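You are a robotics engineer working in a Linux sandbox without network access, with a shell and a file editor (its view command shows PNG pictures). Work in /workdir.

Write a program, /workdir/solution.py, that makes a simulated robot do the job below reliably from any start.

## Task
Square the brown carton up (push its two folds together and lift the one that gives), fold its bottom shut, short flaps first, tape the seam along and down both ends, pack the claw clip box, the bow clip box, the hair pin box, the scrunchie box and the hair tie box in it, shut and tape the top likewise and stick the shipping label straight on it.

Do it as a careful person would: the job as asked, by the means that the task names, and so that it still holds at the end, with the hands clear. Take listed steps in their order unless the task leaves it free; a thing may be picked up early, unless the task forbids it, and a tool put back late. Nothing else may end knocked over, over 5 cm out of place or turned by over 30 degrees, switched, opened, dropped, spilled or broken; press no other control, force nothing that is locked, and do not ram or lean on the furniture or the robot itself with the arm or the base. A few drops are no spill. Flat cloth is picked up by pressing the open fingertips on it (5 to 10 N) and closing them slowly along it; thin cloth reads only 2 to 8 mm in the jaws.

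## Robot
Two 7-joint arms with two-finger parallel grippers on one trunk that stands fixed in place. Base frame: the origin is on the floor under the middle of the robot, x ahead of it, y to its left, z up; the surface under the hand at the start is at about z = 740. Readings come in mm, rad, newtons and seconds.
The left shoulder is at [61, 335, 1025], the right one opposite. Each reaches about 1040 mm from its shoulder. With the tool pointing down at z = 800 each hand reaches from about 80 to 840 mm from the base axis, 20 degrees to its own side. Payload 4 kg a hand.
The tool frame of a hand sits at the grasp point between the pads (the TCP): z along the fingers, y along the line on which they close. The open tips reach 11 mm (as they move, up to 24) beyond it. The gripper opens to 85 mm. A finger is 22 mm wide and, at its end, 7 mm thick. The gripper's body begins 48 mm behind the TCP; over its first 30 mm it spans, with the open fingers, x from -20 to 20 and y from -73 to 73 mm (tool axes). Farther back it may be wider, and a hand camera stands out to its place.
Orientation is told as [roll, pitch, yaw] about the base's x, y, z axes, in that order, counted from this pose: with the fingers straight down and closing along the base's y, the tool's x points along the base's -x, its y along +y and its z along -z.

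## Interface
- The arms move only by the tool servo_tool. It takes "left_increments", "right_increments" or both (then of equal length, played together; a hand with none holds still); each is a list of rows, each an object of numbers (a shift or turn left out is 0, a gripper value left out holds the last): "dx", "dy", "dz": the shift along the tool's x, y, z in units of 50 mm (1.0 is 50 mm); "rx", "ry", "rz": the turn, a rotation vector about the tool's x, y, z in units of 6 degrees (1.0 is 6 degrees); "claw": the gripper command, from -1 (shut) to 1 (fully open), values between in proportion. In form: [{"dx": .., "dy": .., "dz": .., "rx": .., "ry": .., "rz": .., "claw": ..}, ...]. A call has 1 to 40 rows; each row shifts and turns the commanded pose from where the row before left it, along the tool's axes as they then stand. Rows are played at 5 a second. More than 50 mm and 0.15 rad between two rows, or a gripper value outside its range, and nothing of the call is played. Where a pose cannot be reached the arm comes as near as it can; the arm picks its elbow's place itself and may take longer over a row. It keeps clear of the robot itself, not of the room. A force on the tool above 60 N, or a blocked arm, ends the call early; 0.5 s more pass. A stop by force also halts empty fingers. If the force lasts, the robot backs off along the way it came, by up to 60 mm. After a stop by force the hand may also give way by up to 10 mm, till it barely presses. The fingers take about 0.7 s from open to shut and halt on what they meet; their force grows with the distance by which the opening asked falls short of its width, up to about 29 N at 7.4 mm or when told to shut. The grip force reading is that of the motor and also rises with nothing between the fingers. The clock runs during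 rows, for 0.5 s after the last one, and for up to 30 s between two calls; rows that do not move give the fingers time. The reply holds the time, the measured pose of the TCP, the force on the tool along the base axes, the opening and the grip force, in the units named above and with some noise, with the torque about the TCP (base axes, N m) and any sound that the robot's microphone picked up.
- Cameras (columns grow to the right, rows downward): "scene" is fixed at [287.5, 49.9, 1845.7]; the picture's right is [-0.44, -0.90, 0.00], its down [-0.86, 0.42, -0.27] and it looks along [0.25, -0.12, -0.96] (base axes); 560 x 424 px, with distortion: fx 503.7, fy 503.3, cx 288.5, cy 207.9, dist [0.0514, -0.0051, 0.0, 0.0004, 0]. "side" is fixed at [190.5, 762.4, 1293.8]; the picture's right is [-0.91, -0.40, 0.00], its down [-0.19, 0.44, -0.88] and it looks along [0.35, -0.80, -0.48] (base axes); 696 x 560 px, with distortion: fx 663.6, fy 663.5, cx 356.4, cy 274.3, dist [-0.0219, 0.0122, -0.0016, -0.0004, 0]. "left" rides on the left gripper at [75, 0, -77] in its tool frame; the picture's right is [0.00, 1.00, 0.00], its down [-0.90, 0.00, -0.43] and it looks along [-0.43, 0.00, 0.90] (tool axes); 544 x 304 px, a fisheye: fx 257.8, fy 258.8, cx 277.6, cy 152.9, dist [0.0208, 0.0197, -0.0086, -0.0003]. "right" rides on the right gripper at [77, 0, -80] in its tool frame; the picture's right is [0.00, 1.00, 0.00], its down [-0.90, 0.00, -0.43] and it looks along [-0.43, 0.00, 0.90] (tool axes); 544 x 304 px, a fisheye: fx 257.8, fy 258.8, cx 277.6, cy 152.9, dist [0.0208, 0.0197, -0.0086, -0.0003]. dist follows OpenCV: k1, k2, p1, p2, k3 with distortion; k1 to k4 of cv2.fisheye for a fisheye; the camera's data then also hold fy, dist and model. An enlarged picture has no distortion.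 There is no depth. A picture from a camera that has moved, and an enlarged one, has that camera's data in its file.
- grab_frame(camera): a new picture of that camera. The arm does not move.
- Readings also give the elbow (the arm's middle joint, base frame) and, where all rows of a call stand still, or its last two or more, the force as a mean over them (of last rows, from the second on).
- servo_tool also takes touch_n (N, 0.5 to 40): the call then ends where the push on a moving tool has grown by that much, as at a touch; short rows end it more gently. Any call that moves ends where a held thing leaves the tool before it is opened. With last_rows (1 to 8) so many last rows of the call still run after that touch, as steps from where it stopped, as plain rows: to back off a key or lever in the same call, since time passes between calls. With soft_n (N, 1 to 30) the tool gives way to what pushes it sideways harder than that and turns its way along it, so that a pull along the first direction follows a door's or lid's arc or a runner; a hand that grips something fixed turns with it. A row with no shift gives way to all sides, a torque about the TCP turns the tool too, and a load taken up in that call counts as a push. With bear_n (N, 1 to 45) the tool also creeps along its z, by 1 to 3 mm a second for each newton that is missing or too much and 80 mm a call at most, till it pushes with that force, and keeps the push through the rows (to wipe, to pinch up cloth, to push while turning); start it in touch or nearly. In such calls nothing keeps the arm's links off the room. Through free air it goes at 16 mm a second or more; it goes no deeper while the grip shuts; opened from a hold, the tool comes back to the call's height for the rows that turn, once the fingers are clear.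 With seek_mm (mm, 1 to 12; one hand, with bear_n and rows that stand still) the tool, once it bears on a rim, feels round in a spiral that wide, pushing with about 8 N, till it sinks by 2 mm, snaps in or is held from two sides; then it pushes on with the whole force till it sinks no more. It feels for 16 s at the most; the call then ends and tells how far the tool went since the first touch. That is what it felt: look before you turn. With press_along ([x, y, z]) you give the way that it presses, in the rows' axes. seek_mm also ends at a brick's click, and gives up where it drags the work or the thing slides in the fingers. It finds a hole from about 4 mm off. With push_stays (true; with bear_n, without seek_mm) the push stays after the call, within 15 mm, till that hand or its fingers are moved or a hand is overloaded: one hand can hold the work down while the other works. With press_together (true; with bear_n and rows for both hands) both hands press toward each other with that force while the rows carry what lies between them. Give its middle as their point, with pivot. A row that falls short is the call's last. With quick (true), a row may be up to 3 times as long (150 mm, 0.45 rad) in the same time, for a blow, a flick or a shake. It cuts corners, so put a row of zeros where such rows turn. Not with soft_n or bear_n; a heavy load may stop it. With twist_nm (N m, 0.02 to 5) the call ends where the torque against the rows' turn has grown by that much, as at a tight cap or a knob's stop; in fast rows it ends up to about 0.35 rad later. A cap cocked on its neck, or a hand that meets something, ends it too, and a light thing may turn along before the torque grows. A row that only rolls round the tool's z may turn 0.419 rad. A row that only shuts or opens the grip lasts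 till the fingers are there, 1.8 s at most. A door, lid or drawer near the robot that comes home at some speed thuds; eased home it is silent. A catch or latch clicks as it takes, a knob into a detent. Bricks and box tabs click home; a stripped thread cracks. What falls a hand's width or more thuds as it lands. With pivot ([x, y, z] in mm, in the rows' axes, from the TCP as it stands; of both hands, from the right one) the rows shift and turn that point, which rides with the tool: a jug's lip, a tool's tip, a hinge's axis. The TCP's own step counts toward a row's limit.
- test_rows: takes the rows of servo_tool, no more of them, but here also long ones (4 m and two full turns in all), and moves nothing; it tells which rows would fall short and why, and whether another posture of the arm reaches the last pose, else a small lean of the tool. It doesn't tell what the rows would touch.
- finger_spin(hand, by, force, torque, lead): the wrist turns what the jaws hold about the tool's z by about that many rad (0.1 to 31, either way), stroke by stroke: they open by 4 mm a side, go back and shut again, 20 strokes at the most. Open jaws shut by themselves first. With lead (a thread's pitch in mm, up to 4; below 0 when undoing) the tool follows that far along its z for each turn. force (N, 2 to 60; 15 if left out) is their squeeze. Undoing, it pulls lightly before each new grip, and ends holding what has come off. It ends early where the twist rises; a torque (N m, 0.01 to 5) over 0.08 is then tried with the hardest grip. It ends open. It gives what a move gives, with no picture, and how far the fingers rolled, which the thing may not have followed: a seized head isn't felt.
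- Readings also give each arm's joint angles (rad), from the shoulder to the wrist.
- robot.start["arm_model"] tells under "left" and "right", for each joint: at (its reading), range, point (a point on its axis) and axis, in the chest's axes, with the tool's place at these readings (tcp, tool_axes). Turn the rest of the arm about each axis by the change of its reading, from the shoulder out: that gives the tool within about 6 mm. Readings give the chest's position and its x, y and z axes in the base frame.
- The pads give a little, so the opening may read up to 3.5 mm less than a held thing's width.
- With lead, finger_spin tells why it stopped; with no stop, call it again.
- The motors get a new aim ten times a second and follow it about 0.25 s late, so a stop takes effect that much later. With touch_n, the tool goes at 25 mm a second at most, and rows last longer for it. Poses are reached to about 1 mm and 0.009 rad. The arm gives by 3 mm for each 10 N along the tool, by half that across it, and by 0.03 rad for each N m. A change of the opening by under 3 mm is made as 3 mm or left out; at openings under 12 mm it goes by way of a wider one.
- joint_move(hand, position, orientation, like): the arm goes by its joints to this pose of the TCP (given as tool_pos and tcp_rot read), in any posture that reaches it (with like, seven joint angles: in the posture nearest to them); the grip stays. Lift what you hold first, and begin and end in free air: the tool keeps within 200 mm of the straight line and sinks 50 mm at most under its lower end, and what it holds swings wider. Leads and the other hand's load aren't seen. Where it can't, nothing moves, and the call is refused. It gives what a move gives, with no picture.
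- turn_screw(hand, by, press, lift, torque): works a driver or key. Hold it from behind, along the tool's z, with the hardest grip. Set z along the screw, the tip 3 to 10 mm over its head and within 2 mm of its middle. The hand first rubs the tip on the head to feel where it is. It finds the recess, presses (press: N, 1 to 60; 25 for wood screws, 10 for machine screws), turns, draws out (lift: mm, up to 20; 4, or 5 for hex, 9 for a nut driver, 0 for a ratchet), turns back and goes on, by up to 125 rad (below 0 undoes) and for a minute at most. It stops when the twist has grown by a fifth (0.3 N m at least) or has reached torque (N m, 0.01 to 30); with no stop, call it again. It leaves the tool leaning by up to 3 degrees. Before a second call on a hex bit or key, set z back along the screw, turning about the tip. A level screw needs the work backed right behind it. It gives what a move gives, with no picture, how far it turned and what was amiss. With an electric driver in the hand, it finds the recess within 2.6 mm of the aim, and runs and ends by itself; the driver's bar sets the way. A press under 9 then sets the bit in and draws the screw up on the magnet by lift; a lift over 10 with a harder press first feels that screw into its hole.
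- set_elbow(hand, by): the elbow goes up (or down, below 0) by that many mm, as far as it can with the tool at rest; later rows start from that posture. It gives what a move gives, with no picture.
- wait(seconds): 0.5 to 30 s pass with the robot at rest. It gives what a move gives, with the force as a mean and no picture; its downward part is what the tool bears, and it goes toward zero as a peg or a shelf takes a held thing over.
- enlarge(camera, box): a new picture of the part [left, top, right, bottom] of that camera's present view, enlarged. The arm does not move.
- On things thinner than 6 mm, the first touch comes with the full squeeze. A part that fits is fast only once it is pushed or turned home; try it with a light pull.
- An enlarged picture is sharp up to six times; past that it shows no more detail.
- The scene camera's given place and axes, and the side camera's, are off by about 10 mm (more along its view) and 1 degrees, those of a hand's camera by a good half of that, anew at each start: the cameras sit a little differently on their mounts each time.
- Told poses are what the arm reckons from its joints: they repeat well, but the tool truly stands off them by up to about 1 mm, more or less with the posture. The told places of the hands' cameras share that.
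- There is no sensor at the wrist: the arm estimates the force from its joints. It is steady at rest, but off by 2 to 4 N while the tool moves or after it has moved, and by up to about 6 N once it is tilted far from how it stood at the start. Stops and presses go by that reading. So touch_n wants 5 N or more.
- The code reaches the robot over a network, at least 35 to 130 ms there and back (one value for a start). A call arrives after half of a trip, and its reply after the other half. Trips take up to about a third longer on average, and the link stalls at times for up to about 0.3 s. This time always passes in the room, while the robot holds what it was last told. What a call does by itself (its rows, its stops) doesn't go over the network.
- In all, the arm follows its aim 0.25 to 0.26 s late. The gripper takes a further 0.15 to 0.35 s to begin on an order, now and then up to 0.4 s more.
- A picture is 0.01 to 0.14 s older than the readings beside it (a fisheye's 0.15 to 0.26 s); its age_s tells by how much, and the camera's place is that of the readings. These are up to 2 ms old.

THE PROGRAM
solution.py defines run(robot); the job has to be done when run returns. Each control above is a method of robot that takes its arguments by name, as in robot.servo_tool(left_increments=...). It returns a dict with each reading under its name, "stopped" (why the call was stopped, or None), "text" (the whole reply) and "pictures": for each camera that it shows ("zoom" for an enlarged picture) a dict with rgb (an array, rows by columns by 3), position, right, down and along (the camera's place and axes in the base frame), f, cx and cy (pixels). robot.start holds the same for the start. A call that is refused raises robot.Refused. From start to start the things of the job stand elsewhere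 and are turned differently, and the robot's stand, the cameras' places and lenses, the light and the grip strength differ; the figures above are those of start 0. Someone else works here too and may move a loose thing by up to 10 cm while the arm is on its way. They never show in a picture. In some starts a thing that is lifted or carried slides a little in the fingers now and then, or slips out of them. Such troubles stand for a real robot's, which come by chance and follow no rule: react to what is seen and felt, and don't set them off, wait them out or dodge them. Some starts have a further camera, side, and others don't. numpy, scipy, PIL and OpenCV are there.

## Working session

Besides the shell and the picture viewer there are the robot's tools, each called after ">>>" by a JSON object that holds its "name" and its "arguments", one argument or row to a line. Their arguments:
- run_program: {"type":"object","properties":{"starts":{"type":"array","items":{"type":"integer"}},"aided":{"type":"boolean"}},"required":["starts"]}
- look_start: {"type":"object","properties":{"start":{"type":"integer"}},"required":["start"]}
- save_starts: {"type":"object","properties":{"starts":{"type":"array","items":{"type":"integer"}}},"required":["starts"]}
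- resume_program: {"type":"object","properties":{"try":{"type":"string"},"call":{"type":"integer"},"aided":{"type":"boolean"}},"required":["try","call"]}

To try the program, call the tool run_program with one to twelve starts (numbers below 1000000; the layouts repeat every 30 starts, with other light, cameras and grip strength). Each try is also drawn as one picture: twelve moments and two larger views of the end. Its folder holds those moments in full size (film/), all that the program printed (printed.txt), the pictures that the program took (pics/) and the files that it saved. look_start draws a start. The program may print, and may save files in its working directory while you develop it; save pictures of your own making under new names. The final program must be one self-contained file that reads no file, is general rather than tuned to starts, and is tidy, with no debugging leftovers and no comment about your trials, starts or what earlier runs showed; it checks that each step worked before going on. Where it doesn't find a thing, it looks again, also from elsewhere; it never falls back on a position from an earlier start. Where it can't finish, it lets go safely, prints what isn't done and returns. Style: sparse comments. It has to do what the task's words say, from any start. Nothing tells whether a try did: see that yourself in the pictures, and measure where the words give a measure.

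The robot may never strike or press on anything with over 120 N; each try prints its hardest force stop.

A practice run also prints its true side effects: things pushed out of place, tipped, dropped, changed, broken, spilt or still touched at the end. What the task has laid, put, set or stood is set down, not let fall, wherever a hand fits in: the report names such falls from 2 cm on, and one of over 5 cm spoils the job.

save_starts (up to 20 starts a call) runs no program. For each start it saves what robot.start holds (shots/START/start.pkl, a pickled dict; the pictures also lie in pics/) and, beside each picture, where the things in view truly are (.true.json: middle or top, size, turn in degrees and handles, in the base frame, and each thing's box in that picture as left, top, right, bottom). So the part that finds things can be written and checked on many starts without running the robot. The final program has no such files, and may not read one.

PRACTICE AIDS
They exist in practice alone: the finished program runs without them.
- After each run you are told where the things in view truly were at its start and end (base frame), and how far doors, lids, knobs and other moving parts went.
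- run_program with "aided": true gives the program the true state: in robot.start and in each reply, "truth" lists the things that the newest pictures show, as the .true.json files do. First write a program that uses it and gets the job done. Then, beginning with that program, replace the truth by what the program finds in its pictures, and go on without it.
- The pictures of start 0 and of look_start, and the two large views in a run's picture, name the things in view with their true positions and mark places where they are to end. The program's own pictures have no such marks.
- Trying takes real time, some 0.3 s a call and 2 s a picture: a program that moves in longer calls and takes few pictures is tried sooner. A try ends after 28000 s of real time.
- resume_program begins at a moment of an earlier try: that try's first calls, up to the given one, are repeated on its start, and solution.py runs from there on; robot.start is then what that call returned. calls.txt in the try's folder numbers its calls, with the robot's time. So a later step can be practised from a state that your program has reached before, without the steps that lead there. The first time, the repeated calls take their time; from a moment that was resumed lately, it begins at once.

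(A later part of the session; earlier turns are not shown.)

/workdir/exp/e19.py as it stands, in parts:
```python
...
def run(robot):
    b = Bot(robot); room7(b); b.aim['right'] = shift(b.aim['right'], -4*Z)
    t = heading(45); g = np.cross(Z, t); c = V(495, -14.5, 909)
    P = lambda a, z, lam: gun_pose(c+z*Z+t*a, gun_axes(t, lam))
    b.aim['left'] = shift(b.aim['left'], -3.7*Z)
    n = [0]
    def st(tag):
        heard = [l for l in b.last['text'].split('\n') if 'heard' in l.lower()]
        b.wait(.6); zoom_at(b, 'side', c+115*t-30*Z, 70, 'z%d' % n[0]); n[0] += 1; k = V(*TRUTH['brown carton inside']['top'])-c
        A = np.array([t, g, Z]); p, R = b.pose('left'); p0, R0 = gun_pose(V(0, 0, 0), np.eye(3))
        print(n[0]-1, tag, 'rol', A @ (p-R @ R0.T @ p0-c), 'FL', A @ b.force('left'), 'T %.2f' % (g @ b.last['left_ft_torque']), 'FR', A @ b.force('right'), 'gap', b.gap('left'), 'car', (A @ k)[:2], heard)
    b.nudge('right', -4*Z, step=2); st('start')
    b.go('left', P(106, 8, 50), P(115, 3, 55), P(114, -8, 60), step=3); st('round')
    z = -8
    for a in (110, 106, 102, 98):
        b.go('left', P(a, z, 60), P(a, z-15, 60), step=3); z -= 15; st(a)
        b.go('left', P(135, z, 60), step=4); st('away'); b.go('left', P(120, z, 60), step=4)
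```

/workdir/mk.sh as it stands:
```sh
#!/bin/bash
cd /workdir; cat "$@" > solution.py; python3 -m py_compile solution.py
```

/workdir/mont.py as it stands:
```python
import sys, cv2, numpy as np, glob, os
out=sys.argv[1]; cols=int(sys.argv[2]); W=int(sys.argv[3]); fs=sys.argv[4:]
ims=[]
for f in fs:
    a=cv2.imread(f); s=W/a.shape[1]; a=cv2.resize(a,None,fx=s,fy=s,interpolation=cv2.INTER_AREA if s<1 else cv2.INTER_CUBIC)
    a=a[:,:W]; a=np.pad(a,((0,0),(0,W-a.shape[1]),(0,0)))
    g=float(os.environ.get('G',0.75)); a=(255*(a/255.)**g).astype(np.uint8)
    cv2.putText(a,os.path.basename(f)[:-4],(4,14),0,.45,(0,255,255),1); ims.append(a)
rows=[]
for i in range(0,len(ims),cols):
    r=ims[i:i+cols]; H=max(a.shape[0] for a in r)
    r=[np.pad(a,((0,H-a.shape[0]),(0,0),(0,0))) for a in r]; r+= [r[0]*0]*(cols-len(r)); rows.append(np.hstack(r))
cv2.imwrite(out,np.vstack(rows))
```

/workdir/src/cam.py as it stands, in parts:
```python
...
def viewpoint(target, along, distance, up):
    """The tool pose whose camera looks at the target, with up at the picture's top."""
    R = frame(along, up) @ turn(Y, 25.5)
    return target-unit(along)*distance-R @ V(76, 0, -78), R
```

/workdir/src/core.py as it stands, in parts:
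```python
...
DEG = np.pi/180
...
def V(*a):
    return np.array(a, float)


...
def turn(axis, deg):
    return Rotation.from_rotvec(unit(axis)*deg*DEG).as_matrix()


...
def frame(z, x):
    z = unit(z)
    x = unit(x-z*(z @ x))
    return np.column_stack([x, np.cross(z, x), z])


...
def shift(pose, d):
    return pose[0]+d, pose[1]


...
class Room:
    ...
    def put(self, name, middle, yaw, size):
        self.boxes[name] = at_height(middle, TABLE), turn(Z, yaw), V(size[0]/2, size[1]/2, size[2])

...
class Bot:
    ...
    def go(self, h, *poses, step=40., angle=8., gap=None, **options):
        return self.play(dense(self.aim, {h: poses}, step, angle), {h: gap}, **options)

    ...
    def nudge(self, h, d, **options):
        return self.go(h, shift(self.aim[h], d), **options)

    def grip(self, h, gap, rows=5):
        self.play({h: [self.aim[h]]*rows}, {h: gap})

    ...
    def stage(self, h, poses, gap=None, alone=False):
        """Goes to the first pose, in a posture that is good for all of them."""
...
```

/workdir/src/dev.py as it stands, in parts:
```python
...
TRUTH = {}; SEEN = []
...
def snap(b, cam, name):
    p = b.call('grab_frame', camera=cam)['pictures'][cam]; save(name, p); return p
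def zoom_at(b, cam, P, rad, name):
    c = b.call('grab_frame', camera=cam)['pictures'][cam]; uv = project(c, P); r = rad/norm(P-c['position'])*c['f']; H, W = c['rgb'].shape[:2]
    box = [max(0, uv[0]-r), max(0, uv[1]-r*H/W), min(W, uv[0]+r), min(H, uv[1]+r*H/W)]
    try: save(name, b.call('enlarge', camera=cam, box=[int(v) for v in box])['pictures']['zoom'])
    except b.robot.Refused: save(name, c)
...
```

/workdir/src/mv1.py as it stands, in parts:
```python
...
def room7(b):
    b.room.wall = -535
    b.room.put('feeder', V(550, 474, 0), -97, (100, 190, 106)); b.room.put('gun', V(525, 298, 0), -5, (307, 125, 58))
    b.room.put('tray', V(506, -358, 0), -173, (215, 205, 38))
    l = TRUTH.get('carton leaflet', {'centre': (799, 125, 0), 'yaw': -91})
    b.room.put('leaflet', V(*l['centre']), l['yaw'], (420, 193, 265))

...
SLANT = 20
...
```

>>> {"name": "run_program", "arguments": {
  "starts": [1],
  "aided": true
}}

```text
start 1: the program ran to its end; ended at 80 s after 56 calls; force stops 0; side effects: none; picture: runs/035_start1/film.png
truly, at the start (base frame, mm): brown carton middle [383.0, -13.0, 742.0], turned -76.0 degrees; claw clip box middle [395.0, -437.0, 761.0], turned 43.0 degrees; brown carton inside top [345.0, -22.0, 818.0], turned -76.0 degrees; bow clip box middle [470.0, -375.0, 757.0], turned 38.0 degrees; hair pin box middle [436.0, -491.0, 754.0], turned 39.0 degrees; scrunchie box middle [543.0, -449.0, 761.0], turned 45.0 degrees; hair tie box middle [480.0, -538.0, 758.0], turned 42.0 degrees; shipping label middle [467.0, 376.0, 815.0], turned -100.0 degrees; white order tray middle [474.0, -456.0, 747.0], turned 41.0 degrees; carton leaflet middle [733.0, -28.0, 873.0], turned -77.0 degrees; brown carton left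 top flap middle [454.0, 35.0, 748.0], turned to 0.0 degrees (shut 90.0, open 0.0); brown carton front top flap middle [464.0, 7.0, 742.0], turned to 0.0 degrees (shut 90.0, open 0.0); brown carton back top flap middle [500.0, -139.0, 751.0], turned to 0.0 degrees (shut 90.0, open 0.0); brown carton left wall middle [376.0, 16.0, 748.0], turned to 2.0 degrees (shut 90.0, open 0.0); brown carton right top flap middle [504.0, -169.0, 744.0], turned to -0.0 degrees (shut 90.0, open 0.0); brown carton back wall middle [419.0, -159.0, 751.0], turned to 178.0 degrees (shut 90.0, open 0.0)
truly, at the end (base frame, mm): brown carton middle [383.0, -13.0, 742.0], turned -76.0 degrees; claw clip box middle [395.0, -437.0, 761.0], turned 43.0 degrees; brown carton inside top [345.0, -22.0, 818.0], turned -76.0 degrees; bow clip box middle [470.0, -375.0, 757.0], turned 38.0 degrees; hair pin box middle [436.0, -491.0, 754.0], turned 39.0 degrees; scrunchie box middle [543.0, -449.0, 761.0], turned 45.0 degrees; hair tie box middle [480.0, -538.0, 758.0], turned 42.0 degrees; shipping label middle [467.0, 376.0, 815.0], turned -100.0 degrees; blue tape gun middle [424.0, 193.0, 769.0], turned -6.0 degrees; brown carton left top flap middle [453.0, 35.0, 748.0], turned to 0.4 degrees (shut 90.0, open 0.0); brown carton left wall middle [376.0, 16.0, 748.0], turned to 2.0 degrees (shut 90.0, open 0.0); brown carton left bottom flap middle [298.0, -3.0, 748.0], turned to 0.0 degrees (shut 90.0, open 0.0); brown carton front top flap middle [464.0, 7.0, 742.0], turned to 0.0 degrees (shut 90.0, open 0.0); label feeder middle [501.0, 371.0, 793.0], turned -100.0 degrees; brown carton front bottom flap middle [302.0, -33.0, 742.0], turned to -0.0 degrees (shut 90.0, open 0.0); white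 order tray middle [474.0, -456.0, 747.0], turned 41.0 degrees
truly, parts that move: brown carton left top flap turns from 90 (shut) to 0 (open) degrees: 0 at the start, 0 to 0.4 on the way, 0.4 at the end; brown carton front top flap turns from 90 (shut) to 0 (open) degrees: 0 at the start, 0 to 0 on the way, 0 at the end; brown carton back top flap turns from 90 (shut) to 0 (open) degrees: 0 at the start, 0 to 0 on the way, 0 at the end; brown carton left wall turns from 90 (shut) to 0 (open) degrees: 2 at the start, 2 to 2 on the way, 2 at the end; brown carton right top flap turns from 90 (shut) to 0 (open) degrees: -0 at the start, -0 to -0 on the way, -0 at the end; brown carton back wall turns from 90 (shut) to 0 (open) degrees: 178 at the start, 178 to 178 on the way, 178 at the end; brown carton right wall turns from 90 (shut) to 0 (open) degrees: 2 at the start, 2 to 2 on the way, 2 at the end; brown carton right bottom flap turns from 90 (shut) to 0 (open) degrees: -0 at the start, -0 to -0 on the way, -0 at the end
grip h [-54.   -0.1 -14.8] m [37.7 17.1  4.5] sag -11.9 22.1 20.5
lift h [-52.6   0.9  -5.8] m [41.  17.8 -0.2] sag -3.4 22.1 20.3
lift h [-52.1   0.8  -5.9] m [41.5 17.8 -0.4] sag -3.4 22.1 19.9
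lift h [-44.2   0.4  13.9] m [ 45.5  18.3 -11. ] sag 15.6 22.1 20.0
lift h [-43.8  -0.2  15. ] m [ 46.3  17.6 -11.9] sag 16.6 22.1 19.4
up h [-43.2   0.4  15.3] m [ 46.2  18.1 -12.8] sag 17.5 22.1 19.6
hang h [-42.3  -0.1  16.2] m [ 46.3  16.9 -13.3] sag 18.4 22.1 19.4
15: 2.9 0.47 22.1 | 5: 9.2 1.21 22.8 | 0: 11.0 1.27 23.5 | -5: 12.2 1.26 25.2 | -10: 8.3 1.40 26.9 | -15: 9.1 1.34 28.3 | -20: 9.1 1.28 29.5 | -25: 8.2 1.55 31.2 | -30: 8.3 1.46 32.4 | 10: 2.0 0.21 23.3
after h [-42.3  -2.6   8.9] m [49.4 20.2 -5.3] sag 8.8 23.3 19.7
level h [-36.8   0.3  15.9] m [ 52.8  18.  -11.5] sag 17.0 22.1 19.8
down h [-46.6   0.5 -12.4] m [45.4 17.6  5.6] sag -11.1 22.1 19.8
{'name': 'blue tape gun', 'centre': [424.0, 193.0, 769.0], 'size': [307.0, 125.0, 58.0], 'yaw': -6.0, 'tilt': 0, 'foot_top_z': [740.0, 798.0], 'handles': [[329.0, 186.0, 769.0]]} {'name': 'blue tape gun', 'centre': [414.0, 195.0, 769.0], 'size': [307.0, 125.0, 58.0], 'yaw': -6.0, 'tilt': 0, 'foot_top_z': [740.0, 798.0], 'handles': [[319.0, 188.0, 769.0]]}
```

```bash
cd /workdir
python3 - <<'EOF'
s = open('exp/e19.py').read()
i = s.index("    b.nudge('right', -4*Z")
s = s[:i] + '''    b.nudge('right', -4*Z, step=2)
    b.go('left', P(106, 8, 50), P(113, 3, 57), P(109, -8, 62), P(107, -60, 62), step=3); st('low')
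    for lam in (54, 48, 44, 40, 36, 32, 28):
        b.go('left', P(107+(62-lam)*.15, -60, lam), step=4, angle=2); cut = 'snap' in b.last['text']; st(lam)
        if cut: break
    b.go('left', P(150, -60, lam), step=4); st('off')
    b.go('left', P(150, 60, 20), step=20); b.go('left', shift(P(100, 60, 0), V(-50, 300, 0)))
    b.nudge('right', 60*Z-20*g, step=10)
    b.room.put('carton', c, 45, (220, 160, 170))
    b.stage('right', [(c+130*t+55*Z, frame(-Z, t))], 85); snap(b, 'right', 'r0'); zoom_at(b, 'right', c+108*t-20*Z, 60, 'r1')
'''
open('exp/e22.py', 'w').write(s)
EOF
./mk.sh src/core.py src/cam.py src/dev.py src/mv1.py exp/e22.py
```

```text
(no output)
```

>>> {"name": "resume_program", "arguments": {
  "try": "027_start7",
  "call": 224,
  "aided": true
}}

```text
start 7: the program ran to its end; ended at 412 s after 45 calls; force stops 0; side effects: ct gun is still touched; picture: runs/036_start7/film.png
truly, at the start (base frame, mm): brown carton middle [469.0, 49.0, 742.0], turned -96.0 degrees; claw clip box middle [562.0, -418.0, 761.0], turned -171.0 degrees; brown carton inside top [430.0, 54.0, 818.0], turned -96.0 degrees; bow clip box middle [464.0, -428.0, 757.0], turned -176.0 degrees; hair pin box middle [557.0, -350.0, 754.0], turned -175.0 degrees; scrunchie box middle [446.0, -326.0, 761.0], turned -169.0 degrees; hair tie box middle [548.0, -287.0, 758.0], turned -172.0 degrees; shipping label middle [531.0, 478.0, 815.0], turned -97.0 degrees; white order tray middle [506.0, -358.0, 747.0], turned -173.0 degrees; brown carton left wall middle [472.0, 79.0, 748.0], turned to 2.0 degrees (shut 90.0, open 0.0); brown carton left bottom flap middle [393.0, 88.0, 748.0], turned to 0.0 degrees (shut 90.0, open 0.0); brown carton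 front bottom flap middle [386.0, 59.0, 742.0], turned to 0.0 degrees (shut 90.0, open 0.0); brown carton left top flap middle [552.0, 70.0, 748.0], turned to 0.0 degrees (shut 90.0, open 0.0); brown carton front top flap middle [552.0, 40.0, 742.0], turned to 0.0 degrees (shut 90.0, open 0.0); brown carton back wall middle [452.0, -100.0, 751.0], turned to 178.0 degrees (shut 90.0, open 0.0); brown carton back bottom flap middle [369.0, -90.0, 751.0], turned to 0.0 degrees (shut 90.0, open 0.0)
truly, at the end (base frame, mm): brown carton middle [417.0, -2.0, 861.0], turned -123.0 degrees; claw clip box middle [562.0, -418.0, 761.0], turned -171.0 degrees; brown carton inside top [481.0, -44.0, 901.0], turned -123.0 degrees; bow clip box middle [464.0, -428.0, 757.0], turned -176.0 degrees; hair pin box middle [557.0, -350.0, 754.0], turned -175.0 degrees; scrunchie box middle [446.0, -326.0, 761.0], turned -169.0 degrees; hair tie box middle [548.0, -287.0, 758.0], turned -172.0 degrees; shipping label middle [531.0, 478.0, 815.0], turned -97.0 degrees; blue tape gun middle [480.0, 324.0, 1118.0], turned 132.0 degrees; brown carton left bottom flap middle [519.0, 13.0, 903.0], turned to 89.7 degrees (shut 90.0, open 0.0); brown carton left wall middle [540.0, 45.0, 861.0], turned to 90.1 degrees (shut 90.0, open 0.0); brown carton back bottom flap middle [514.0, -65.0, 907.0], turned to 90.0 degrees (shut 90.0, open 0.0); brown carton front bottom flap middle [449.0, -23.0, 907.0], turned to 90.0 degrees (shut 90.0, open 0.0); brown carton left top flap middle [540.0, 45.0, 782.0], turned to -0.0 degrees (shut 90.0, open 0.0); brown carton back wall middle [546.0, -86.0, 861.0], turned to 89.9 degrees (shut 90.0, open 0.0); brown carton right bottom flap middle [444.0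, -102.0, 903.0], turned to 89.7 degrees (shut 90.0, open 0.0)
truly, parts that move: brown carton left wall turns from 90 (shut) to 0 (open) degrees: 2 at the start, 2 to 90.2 on the way, 90.1 at the end; brown carton left bottom flap turns from 90 (shut) to 0 (open) degrees: 0 at the start, 0 to 91.2 on the way, 89.7 at the end; brown carton front bottom flap turns from 90 (shut) to 0 (open) degrees: 0 at the start, 0 to 90 on the way, 90 at the end; brown carton left top flap turns from 90 (shut) to 0 (open) degrees: 0 at the start, 0 to 0 on the way, -0 at the end; brown carton front top flap turns from 90 (shut) to 0 (open) degrees: 0 at the start, 0 to 0 on the way, 0 at the end; brown carton back wall turns from 90 (shut) to 0 (open) degrees: 178 at the start, 89.9 to 178 on the way, 89.9 at the end; brown carton back bottom flap turns from 90 (shut) to 0 (open) degrees: 0 at the start, 0 to 90 on the way, 90 at the end; brown carton right bottom flap turns from 90 (shut) to 0 (open) degrees: 89.7 at the start, 89.7 to 89.7 on the way, 89.7 at the end
0 low rol [115.1  -3.5 -35.8] FL [19.2 -2.3 18.2] T 1.39 FR [-7.6 -3.5 12.2] gap 28.3 car [-16.6  -3.9] []
1 54 rol [113.4  -0.3 -37.2] FL [16.2 -1.8 19.7] T 1.20 FR [-6.9 -4.1 11.3] gap 29.5 car [-25.8  -7.4] []
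2 48 rol [117.8  -0.2 -35.2] FL [20.3  0.2 21.7] T 1.02 FR [-6.9 -4.  11.3] gap 29.5 car [-26.5  -6.7] []
3 44 rol [116.6  -0.  -36. ] FL [17.8 -0.7 22.9] T 1.10 FR [-7.5 -4.1 11.8] gap 30.5 car [-31.5  -8.8] []
4 40 rol [120.5  -0.3 -34.9] FL [19.3  1.9 25.7] T 1.04 FR [-7.5 -3.7 11.7] gap 30.7 car [-32.2  -8.1] []
5 36 rol [123.7   0.3 -32.1] FL [19.7  1.6 29.8] T 0.77 FR [-7.4 -3.4 11.7] gap 31.2 car [-32.2  -8.1] []
6 32 rol [126.6  -0.7 -29.8] FL [22.2  0.4 36.4] T 0.69 FR [-7.2 -2.7 11.5] gap 31.2 car [-32.9  -7.4] []
7 28 rol [127.2  -2.5 -26.1] FL [22.1 -0.7 40.4] T 0.77 FR [-6.9 -2.1 11.2] gap 30.7 car [-32.2  -6.7] []
8 off rol [149.4  -0.8 -56.9] FL [-0.6  0.6 -3.1] T -0.71 FR [-2.8 -3.7 11.1] gap 22.8 car [-30.8  -9.5] ['heard: snap']
```

```bash
cd /workdir/runs/036_start7 && python3 ../../mont.py ../../tmp/m.png 4 420 z0.png $(ls z?.png | tail -4) r0.png r1.png
```

```text
(no output)
```

View /workdir/tmp/m.png

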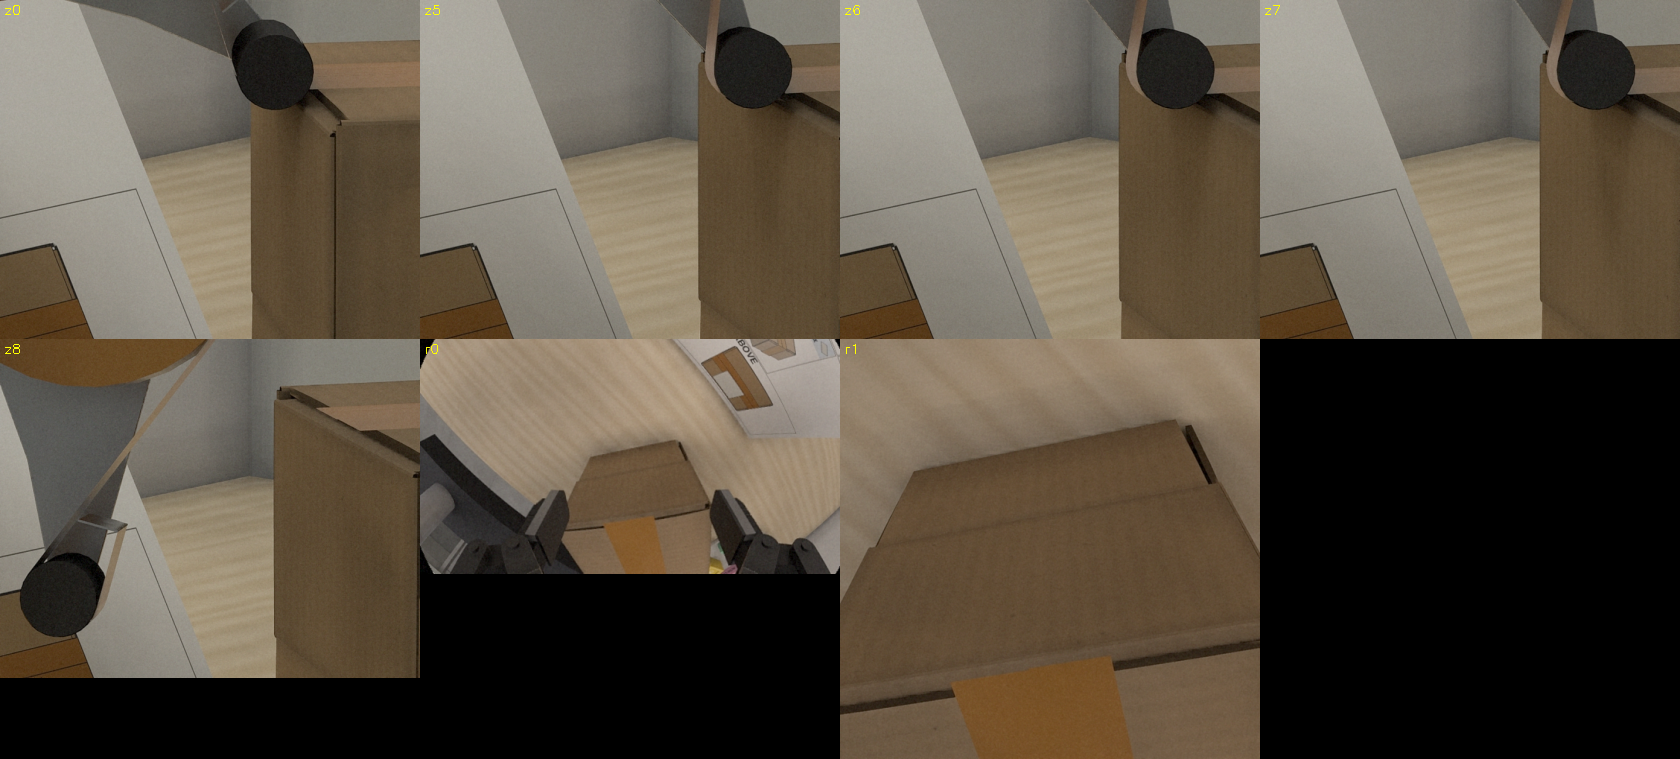

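```bash
cd /workdir && sed -i "s/b.go('left', P(106, 8, 50), P(113, 3, 57), P(109, -8, 62), P(107, -60, 62), step=3); st('low')/b.go('left', P(104, 8, 50), P(112, 13, 52), P(124, 8, 57), P(126, -14, 62), P(108, -16, 62), P(108, -60, 62), step=3); st('low')/" exp/e22.py && ./mk.sh src/core.py src/cam.py src/dev.py src/mv1.py exp/e22.py
```

```text
(no output)
```

>>> {"name": "resume_program", "arguments": {
  "try": "027_start7",
  "call": 224,
  "aided": true
}}

```text
start 7: the program ran to its end; ended at 405 s after 29 calls; force stops 0; side effects: ct gun is still touched; picture: runs/037_start7/film.png
truly, at the start (base frame, mm): brown carton middle [469.0, 49.0, 742.0], turned -96.0 degrees; claw clip box middle [562.0, -418.0, 761.0], turned -171.0 degrees; brown carton inside top [430.0, 54.0, 818.0], turned -96.0 degrees; bow clip box middle [464.0, -428.0, 757.0], turned -176.0 degrees; hair pin box middle [557.0, -350.0, 754.0], turned -175.0 degrees; scrunchie box middle [446.0, -326.0, 761.0], turned -169.0 degrees; hair tie box middle [548.0, -287.0, 758.0], turned -172.0 degrees; shipping label middle [531.0, 478.0, 815.0], turned -97.0 degrees; white order tray middle [506.0, -358.0, 747.0], turned -173.0 degrees; brown carton left wall middle [472.0, 79.0, 748.0], turned to 2.0 degrees (shut 90.0, open 0.0); brown carton left bottom flap middle [393.0, 88.0, 748.0], turned to 0.0 degrees (shut 90.0, open 0.0); brown carton front bottom flap middle [386.0, 59.0, 742.0], turned to 0.0 degrees (shut 90.0, open 0.0); brown carton left top flap middle [552.0, 70.0, 748.0], turned to 0.0 degrees (shut 90.0, open 0.0); brown carton front top flap middle [552.0, 40.0, 742.0], turned to 0.0 degrees (shut 90.0, open 0.0); brown carton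 back wall middle [452.0, -100.0, 751.0], turned to 178.0 degrees (shut 90.0, open 0.0); brown carton back bottom flap middle [369.0, -90.0, 751.0], turned to 0.0 degrees (shut 90.0, open 0.0)
truly, at the end (base frame, mm): brown carton middle [444.0, 39.0, 861.0], turned -135.0 degrees; claw clip box middle [562.0, -418.0, 761.0], turned -171.0 degrees; brown carton inside top [498.0, -16.0, 901.0], turned -135.0 degrees; bow clip box middle [464.0, -428.0, 757.0], turned -176.0 degrees; hair pin box middle [557.0, -350.0, 754.0], turned -175.0 degrees; scrunchie box middle [446.0, -326.0, 761.0], turned -169.0 degrees; hair tie box middle [548.0, -287.0, 758.0], turned -172.0 degrees; shipping label middle [531.0, 478.0, 815.0], turned -97.0 degrees; blue tape gun middle [483.0, 321.0, 1116.0], turned 21.0 degrees; brown carton left bottom flap middle [547.0, 33.0, 903.0], turned to 89.7 degrees (shut 90.0, open 0.0); brown carton left wall middle [575.0, 60.0, 861.0], turned to 90.2 degrees (shut 90.0, open 0.0); brown carton front bottom flap middle [471.0, 12.0, 907.0], turned to 90.0 degrees (shut 90.0, open 0.0); brown carton back bottom flap middle [526.0, -43.0, 907.0], turned to 89.9 degrees (shut 90.0, open 0.0); brown carton back wall middle [552.0, -70.0, 861.0], turned to 89.8 degrees (shut 90.0, open 0.0); brown carton left top flap middle [575.0, 60.0, 782.0], turned to -0.0 degrees (shut 90.0, open 0.0); brown carton right bottom flap middle [449.0, -63.0, 903.0], turned to 89.7 degrees (shut 90.0, open 0.0)
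truly, parts that move: brown carton left wall turns from 90 (shut) to 0 (open) degrees: 2 at the start, 2 to 90.2 on the way, 90.2 at the end; brown carton left bottom flap turns from 90 (shut) to 0 (open) degrees: 0 at the start, 0 to 89.7 on the way, 89.7 at the end; brown carton front bottom flap turns from 90 (shut) to 0 (open) degrees: 0 at the start, 0 to 90 on the way, 90 at the end; brown carton left top flap turns from 90 (shut) to 0 (open) degrees: 0 at the start, 0 to 0 on the way, -0 at the end; brown carton front top flap turns from 90 (shut) to 0 (open) degrees: 0 at the start, 0 to 0 on the way, 0 at the end; brown carton back wall turns from 90 (shut) to 0 (open) degrees: 178 at the start, 89.8 to 178 on the way, 89.8 at the end; brown carton back bottom flap turns from 90 (shut) to 0 (open) degrees: 0 at the start, 0 to 89.9 on the way, 89.9 at the end; brown carton right bottom flap turns from 90 (shut) to 0 (open) degrees: 89.7 at the start, 89.7 to 89.7 on the way, 89.7 at the end
0 low rol [114.8  -0.4 -59.4] FL [ 3.8 -2.4 -1.9] T -1.30 FR [-3.  -3.5 12.4] gap 22.3 car [ 1.1 -1.8] ['heard: rip, rip']
1 54 rol [112.8  -0.9 -58.4] FL [ 1.3 -2.1 -3.4] T -1.08 FR [-2.8 -3.5 12.4] gap 22.8 car [ 1.1 -1.8] []
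2 48 rol [112.2  -1.2 -58. ] FL [ 0.4  0.  -3.1] T -1.22 FR [-2.8 -3.5 12.4] gap 22.8 car [ 1.1 -1.8] []
3 44 rol [112.4  -1.3 -57.8] FL [ 0.9  0.2 -4.1] T -1.08 FR [-2.8 -3.5 12.4] gap 22.8 car [ 1.1 -1.8] ['heard: snap']
4 off rol [150.4  -1.  -56.2] FL [-2.9 -1.2 -3.6] T -0.56 FR [-2.5 -3.5 12.3] gap 22.8 car [ 1.1 -1.8] []
```

```bash
cd /workdir/runs/037_start7 && python3 ../../mont.py ../../tmp/m.png 4 420 z0.png $(ls z?.png | tail -4) r0.png r1.png
```

```text
(no output)
```

View /workdir/tmp/m.png

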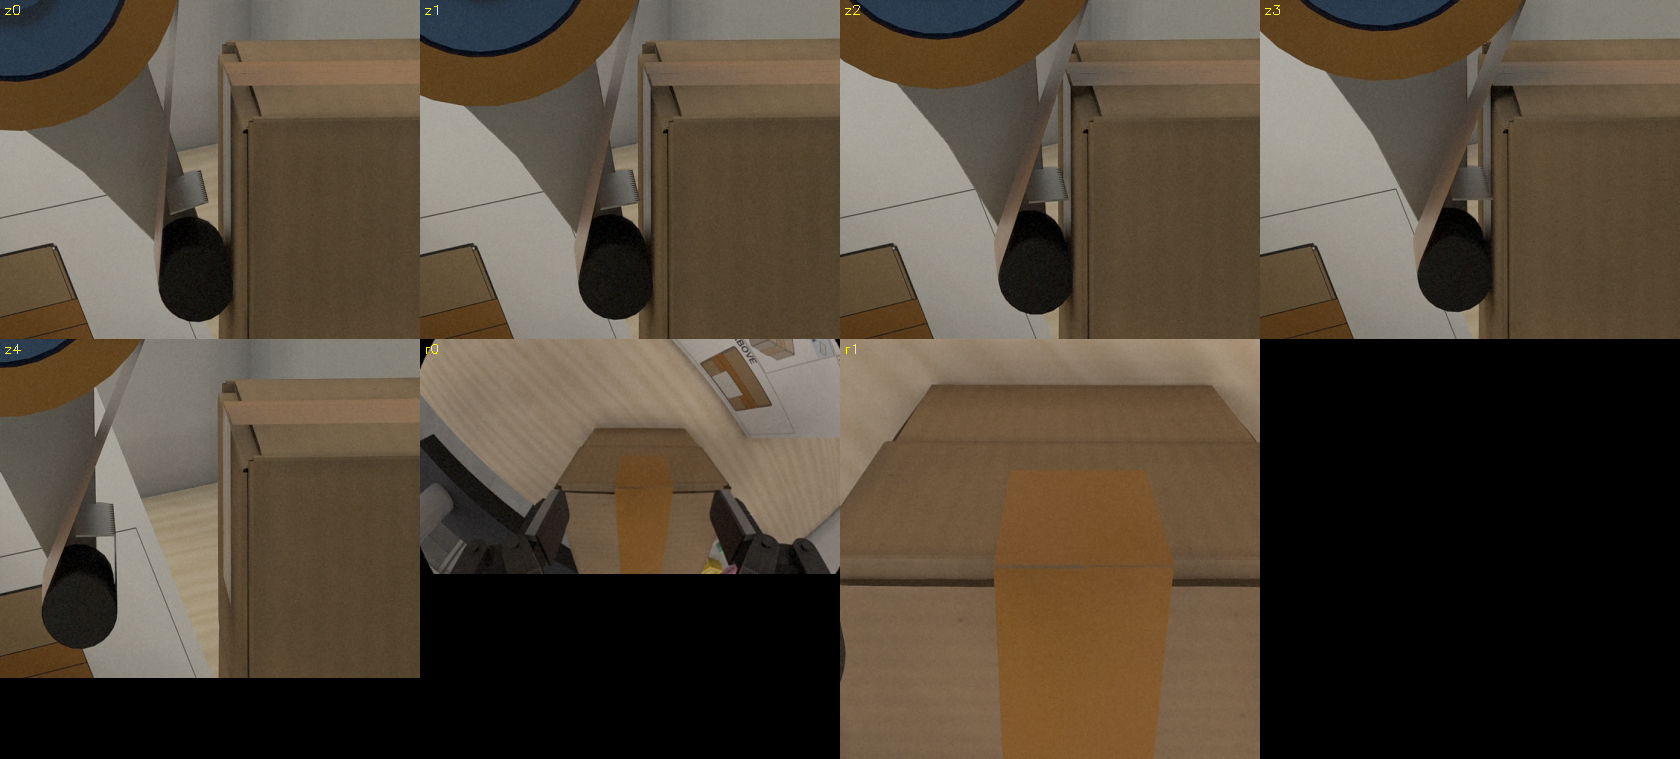

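```bash
cd /workdir
tail -1 runs/037_start7/calls.txt; cat > exp/e23.py <<'EOF'
def gun_pose(roller, G):
    gx, gy, gz = G.T; s = SLANT*DEG
    return roller+G @ V(-181, 30, 3), frame(gx*np.sin(s)-gz*np.cos(s), gx)
def run(robot):
    b = Bot(robot); room7(b); c = V(498, -16, 909); b.room.put('carton', c, 45, (220, 160, 170))
    b.stage('right', [(V(480, -250, 1080), frame(-Z, X))], 85)
    G0 = turn(Z, -4.7); A = gun_pose(V(431, 289, 769)+G0 @ V(237.5, -30, 0), G0)
    b.go('left', shift(A, 300*Z), step=25, angle=5); b.go('left', shift(A, 60*Z), step=20); b.go('left', shift(A, Z), step=6); b.grip('left', 50); b.nudge('left', 220*Z)
    L = V(531, 478, 815)
    b.stage('left', [viewpoint(L, -Z, 230, X)], 85); snap(b, 'left', 'l0'); print(TRUTH['shipping label'], TRUTH.get('label feeder'))
    b.stage('left', [viewpoint(L, V(.3, 1, -.6), 260, Z)], 85); snap(b, 'left', 'l1'); zoom_at(b, 'left', L, 110, 'l2')
    zoom_at(b, 'side', L, 110, 's0'); zoom_at(b, 'side', V(790, 60, 880), 130, 's1'); zoom_at(b, 'scene', V(770, 60, 850), 140, 's2')
EOF
./mk.sh src/core.py src/cam.py src/dev.py src/mv1.py exp/e23.py
```

```text
253 404.6 s enlarge
```

>>> {"name": "resume_program", "arguments": {
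  "try": "037_start7",
  "call": 253,
  "aided": true
}}

```text
start 7: the program ran to its end; ended at 436 s after 19 calls; force stops 0; side effects: none; picture: runs/038_start7/film.png
truly, at the start (base frame, mm): brown carton middle [469.0, 49.0, 742.0], turned -96.0 degrees; claw clip box middle [562.0, -418.0, 761.0], turned -171.0 degrees; brown carton inside top [430.0, 54.0, 818.0], turned -96.0 degrees; bow clip box middle [464.0, -428.0, 757.0], turned -176.0 degrees; hair pin box middle [557.0, -350.0, 754.0], turned -175.0 degrees; scrunchie box middle [446.0, -326.0, 761.0], turned -169.0 degrees; hair tie box middle [548.0, -287.0, 758.0], turned -172.0 degrees; shipping label middle [531.0, 478.0, 815.0], turned -97.0 degrees; white order tray middle [506.0, -358.0, 747.0], turned -173.0 degrees; brown carton left wall middle [472.0, 79.0, 748.0], turned to 2.0 degrees (shut 90.0, open 0.0); brown carton left bottom flap middle [393.0, 88.0, 748.0], turned to 0.0 degrees (shut 90.0, open 0.0); brown carton front bottom flap middle [386.0, 59.0, 742.0], turned to 0.0 degrees (shut 90.0, open 0.0); brown carton left top flap middle [552.0, 70.0, 748.0], turned to 0.0 degrees (shut 90.0, open 0.0); brown carton front top flap middle [552.0, 40.0, 742.0], turned to 0.0 degrees (shut 90.0, open 0.0); brown carton back wall middle [452.0, -100.0, 751.0], turned to 178.0 degrees (shut 90.0, open 0.0); brown carton back bottom flap middle [369.0, -90.0, 751.0], turned to 0.0 degrees (shut 90.0, open 0.0)
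truly, at the end (base frame, mm): brown carton middle [451.0, 22.0, 861.0], turned -132.0 degrees; claw clip box middle [562.0, -418.0, 761.0], turned -171.0 degrees; brown carton inside top [507.0, -30.0, 901.0], turned -132.0 degrees; bow clip box middle [464.0, -428.0, 757.0], turned -176.0 degrees; hair pin box middle [557.0, -350.0, 754.0], turned -175.0 degrees; scrunchie box middle [446.0, -326.0, 761.0], turned -169.0 degrees; hair tie box middle [548.0, -287.0, 758.0], turned -172.0 degrees; shipping label middle [531.0, 478.0, 815.0], turned -97.0 degrees; blue tape gun middle [527.0, 300.0, 769.0], turned -5.0 degrees; label feeder middle [565.0, 474.0, 793.0], turned -97.0 degrees; brown carton right bottom flap middle [461.0, -80.0, 903.0], turned to 89.7 degrees (shut 90.0, open 0.0); brown carton right wall middle [436.0, -108.0, 861.0], turned to 90.2 degrees (shut 90.0, open 0.0); brown carton back bottom flap middle [536.0, -55.0, 907.0], turned to 89.9 degrees (shut 90.0, open 0.0); brown carton back wall middle [565.0, -81.0, 861.0], turned to 89.8 degrees (shut 90.0, open 0.0); brown carton left wall middle [580.0, 49.0, 861.0], turned to 90.2 degrees (shut 90.0, open 0.0); brown carton front bottom flap middle [479.0, -4.0, 907.0], turned to 90.0 degrees (shut 90.0, open 0.0)
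truly, parts that move: brown carton left wall turns from 90 (shut) to 0 (open) degrees: 2 at the start, 2 to 90.2 on the way, 90.2 at the end; brown carton left bottom flap turns from 90 (shut) to 0 (open) degrees: 0 at the start, 0 to 89.7 on the way, 89.7 at the end; brown carton front bottom flap turns from 90 (shut) to 0 (open) degrees: 0 at the start, 0 to 90 on the way, 90 at the end; brown carton left top flap turns from 90 (shut) to 0 (open) degrees: 0 at the start, 0 to 0 on the way, -0 at the end; brown carton front top flap turns from 90 (shut) to 0 (open) degrees: 0 at the start, 0 to 1.5 on the way, 1.5 at the end; brown carton back wall turns from 90 (shut) to 0 (open) degrees: 178 at the start, 89.8 to 178 on the way, 89.8 at the end; brown carton back bottom flap turns from 90 (shut) to 0 (open) degrees: 0 at the start, 0 to 89.9 on the way, 89.9 at the end; brown carton right bottom flap turns from 90 (shut) to 0 (open) degrees: 89.7 at the start, 89.7 to 89.7 on the way, 89.7 at the end
{'name': 'shipping label', 'centre': [531.0, 478.0, 815.0], 'size': [70.0, 100.0, 0.0], 'yaw': -97.0, 'tilt': 0, 'foot_top_z': [813.0, 816.0]} {'name': 'label feeder', 'centre': [565.0, 474.0, 793.0], 'size': [100.0, 150.0, 106.0], 'yaw': -97.0, 'tilt': 0, 'foot_top_z': [740.0, 846.0]}
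    joint_move left t=434 [-1.8, -1.54, -2.03, 1.76, -2.92, -0.89, 1.04]
    stage left margin -31 [-1.82, -1.53, -2.04, 1.76, -2.9, -0.9, 1.03]
```

```bash
cd /workdir/runs/038_start7 && python3 ../../mont.py ../../tmp/m.png 3 620 l0.png l1.png l2.png s0.png s1.png s2.png
```

```text
(no output)
```

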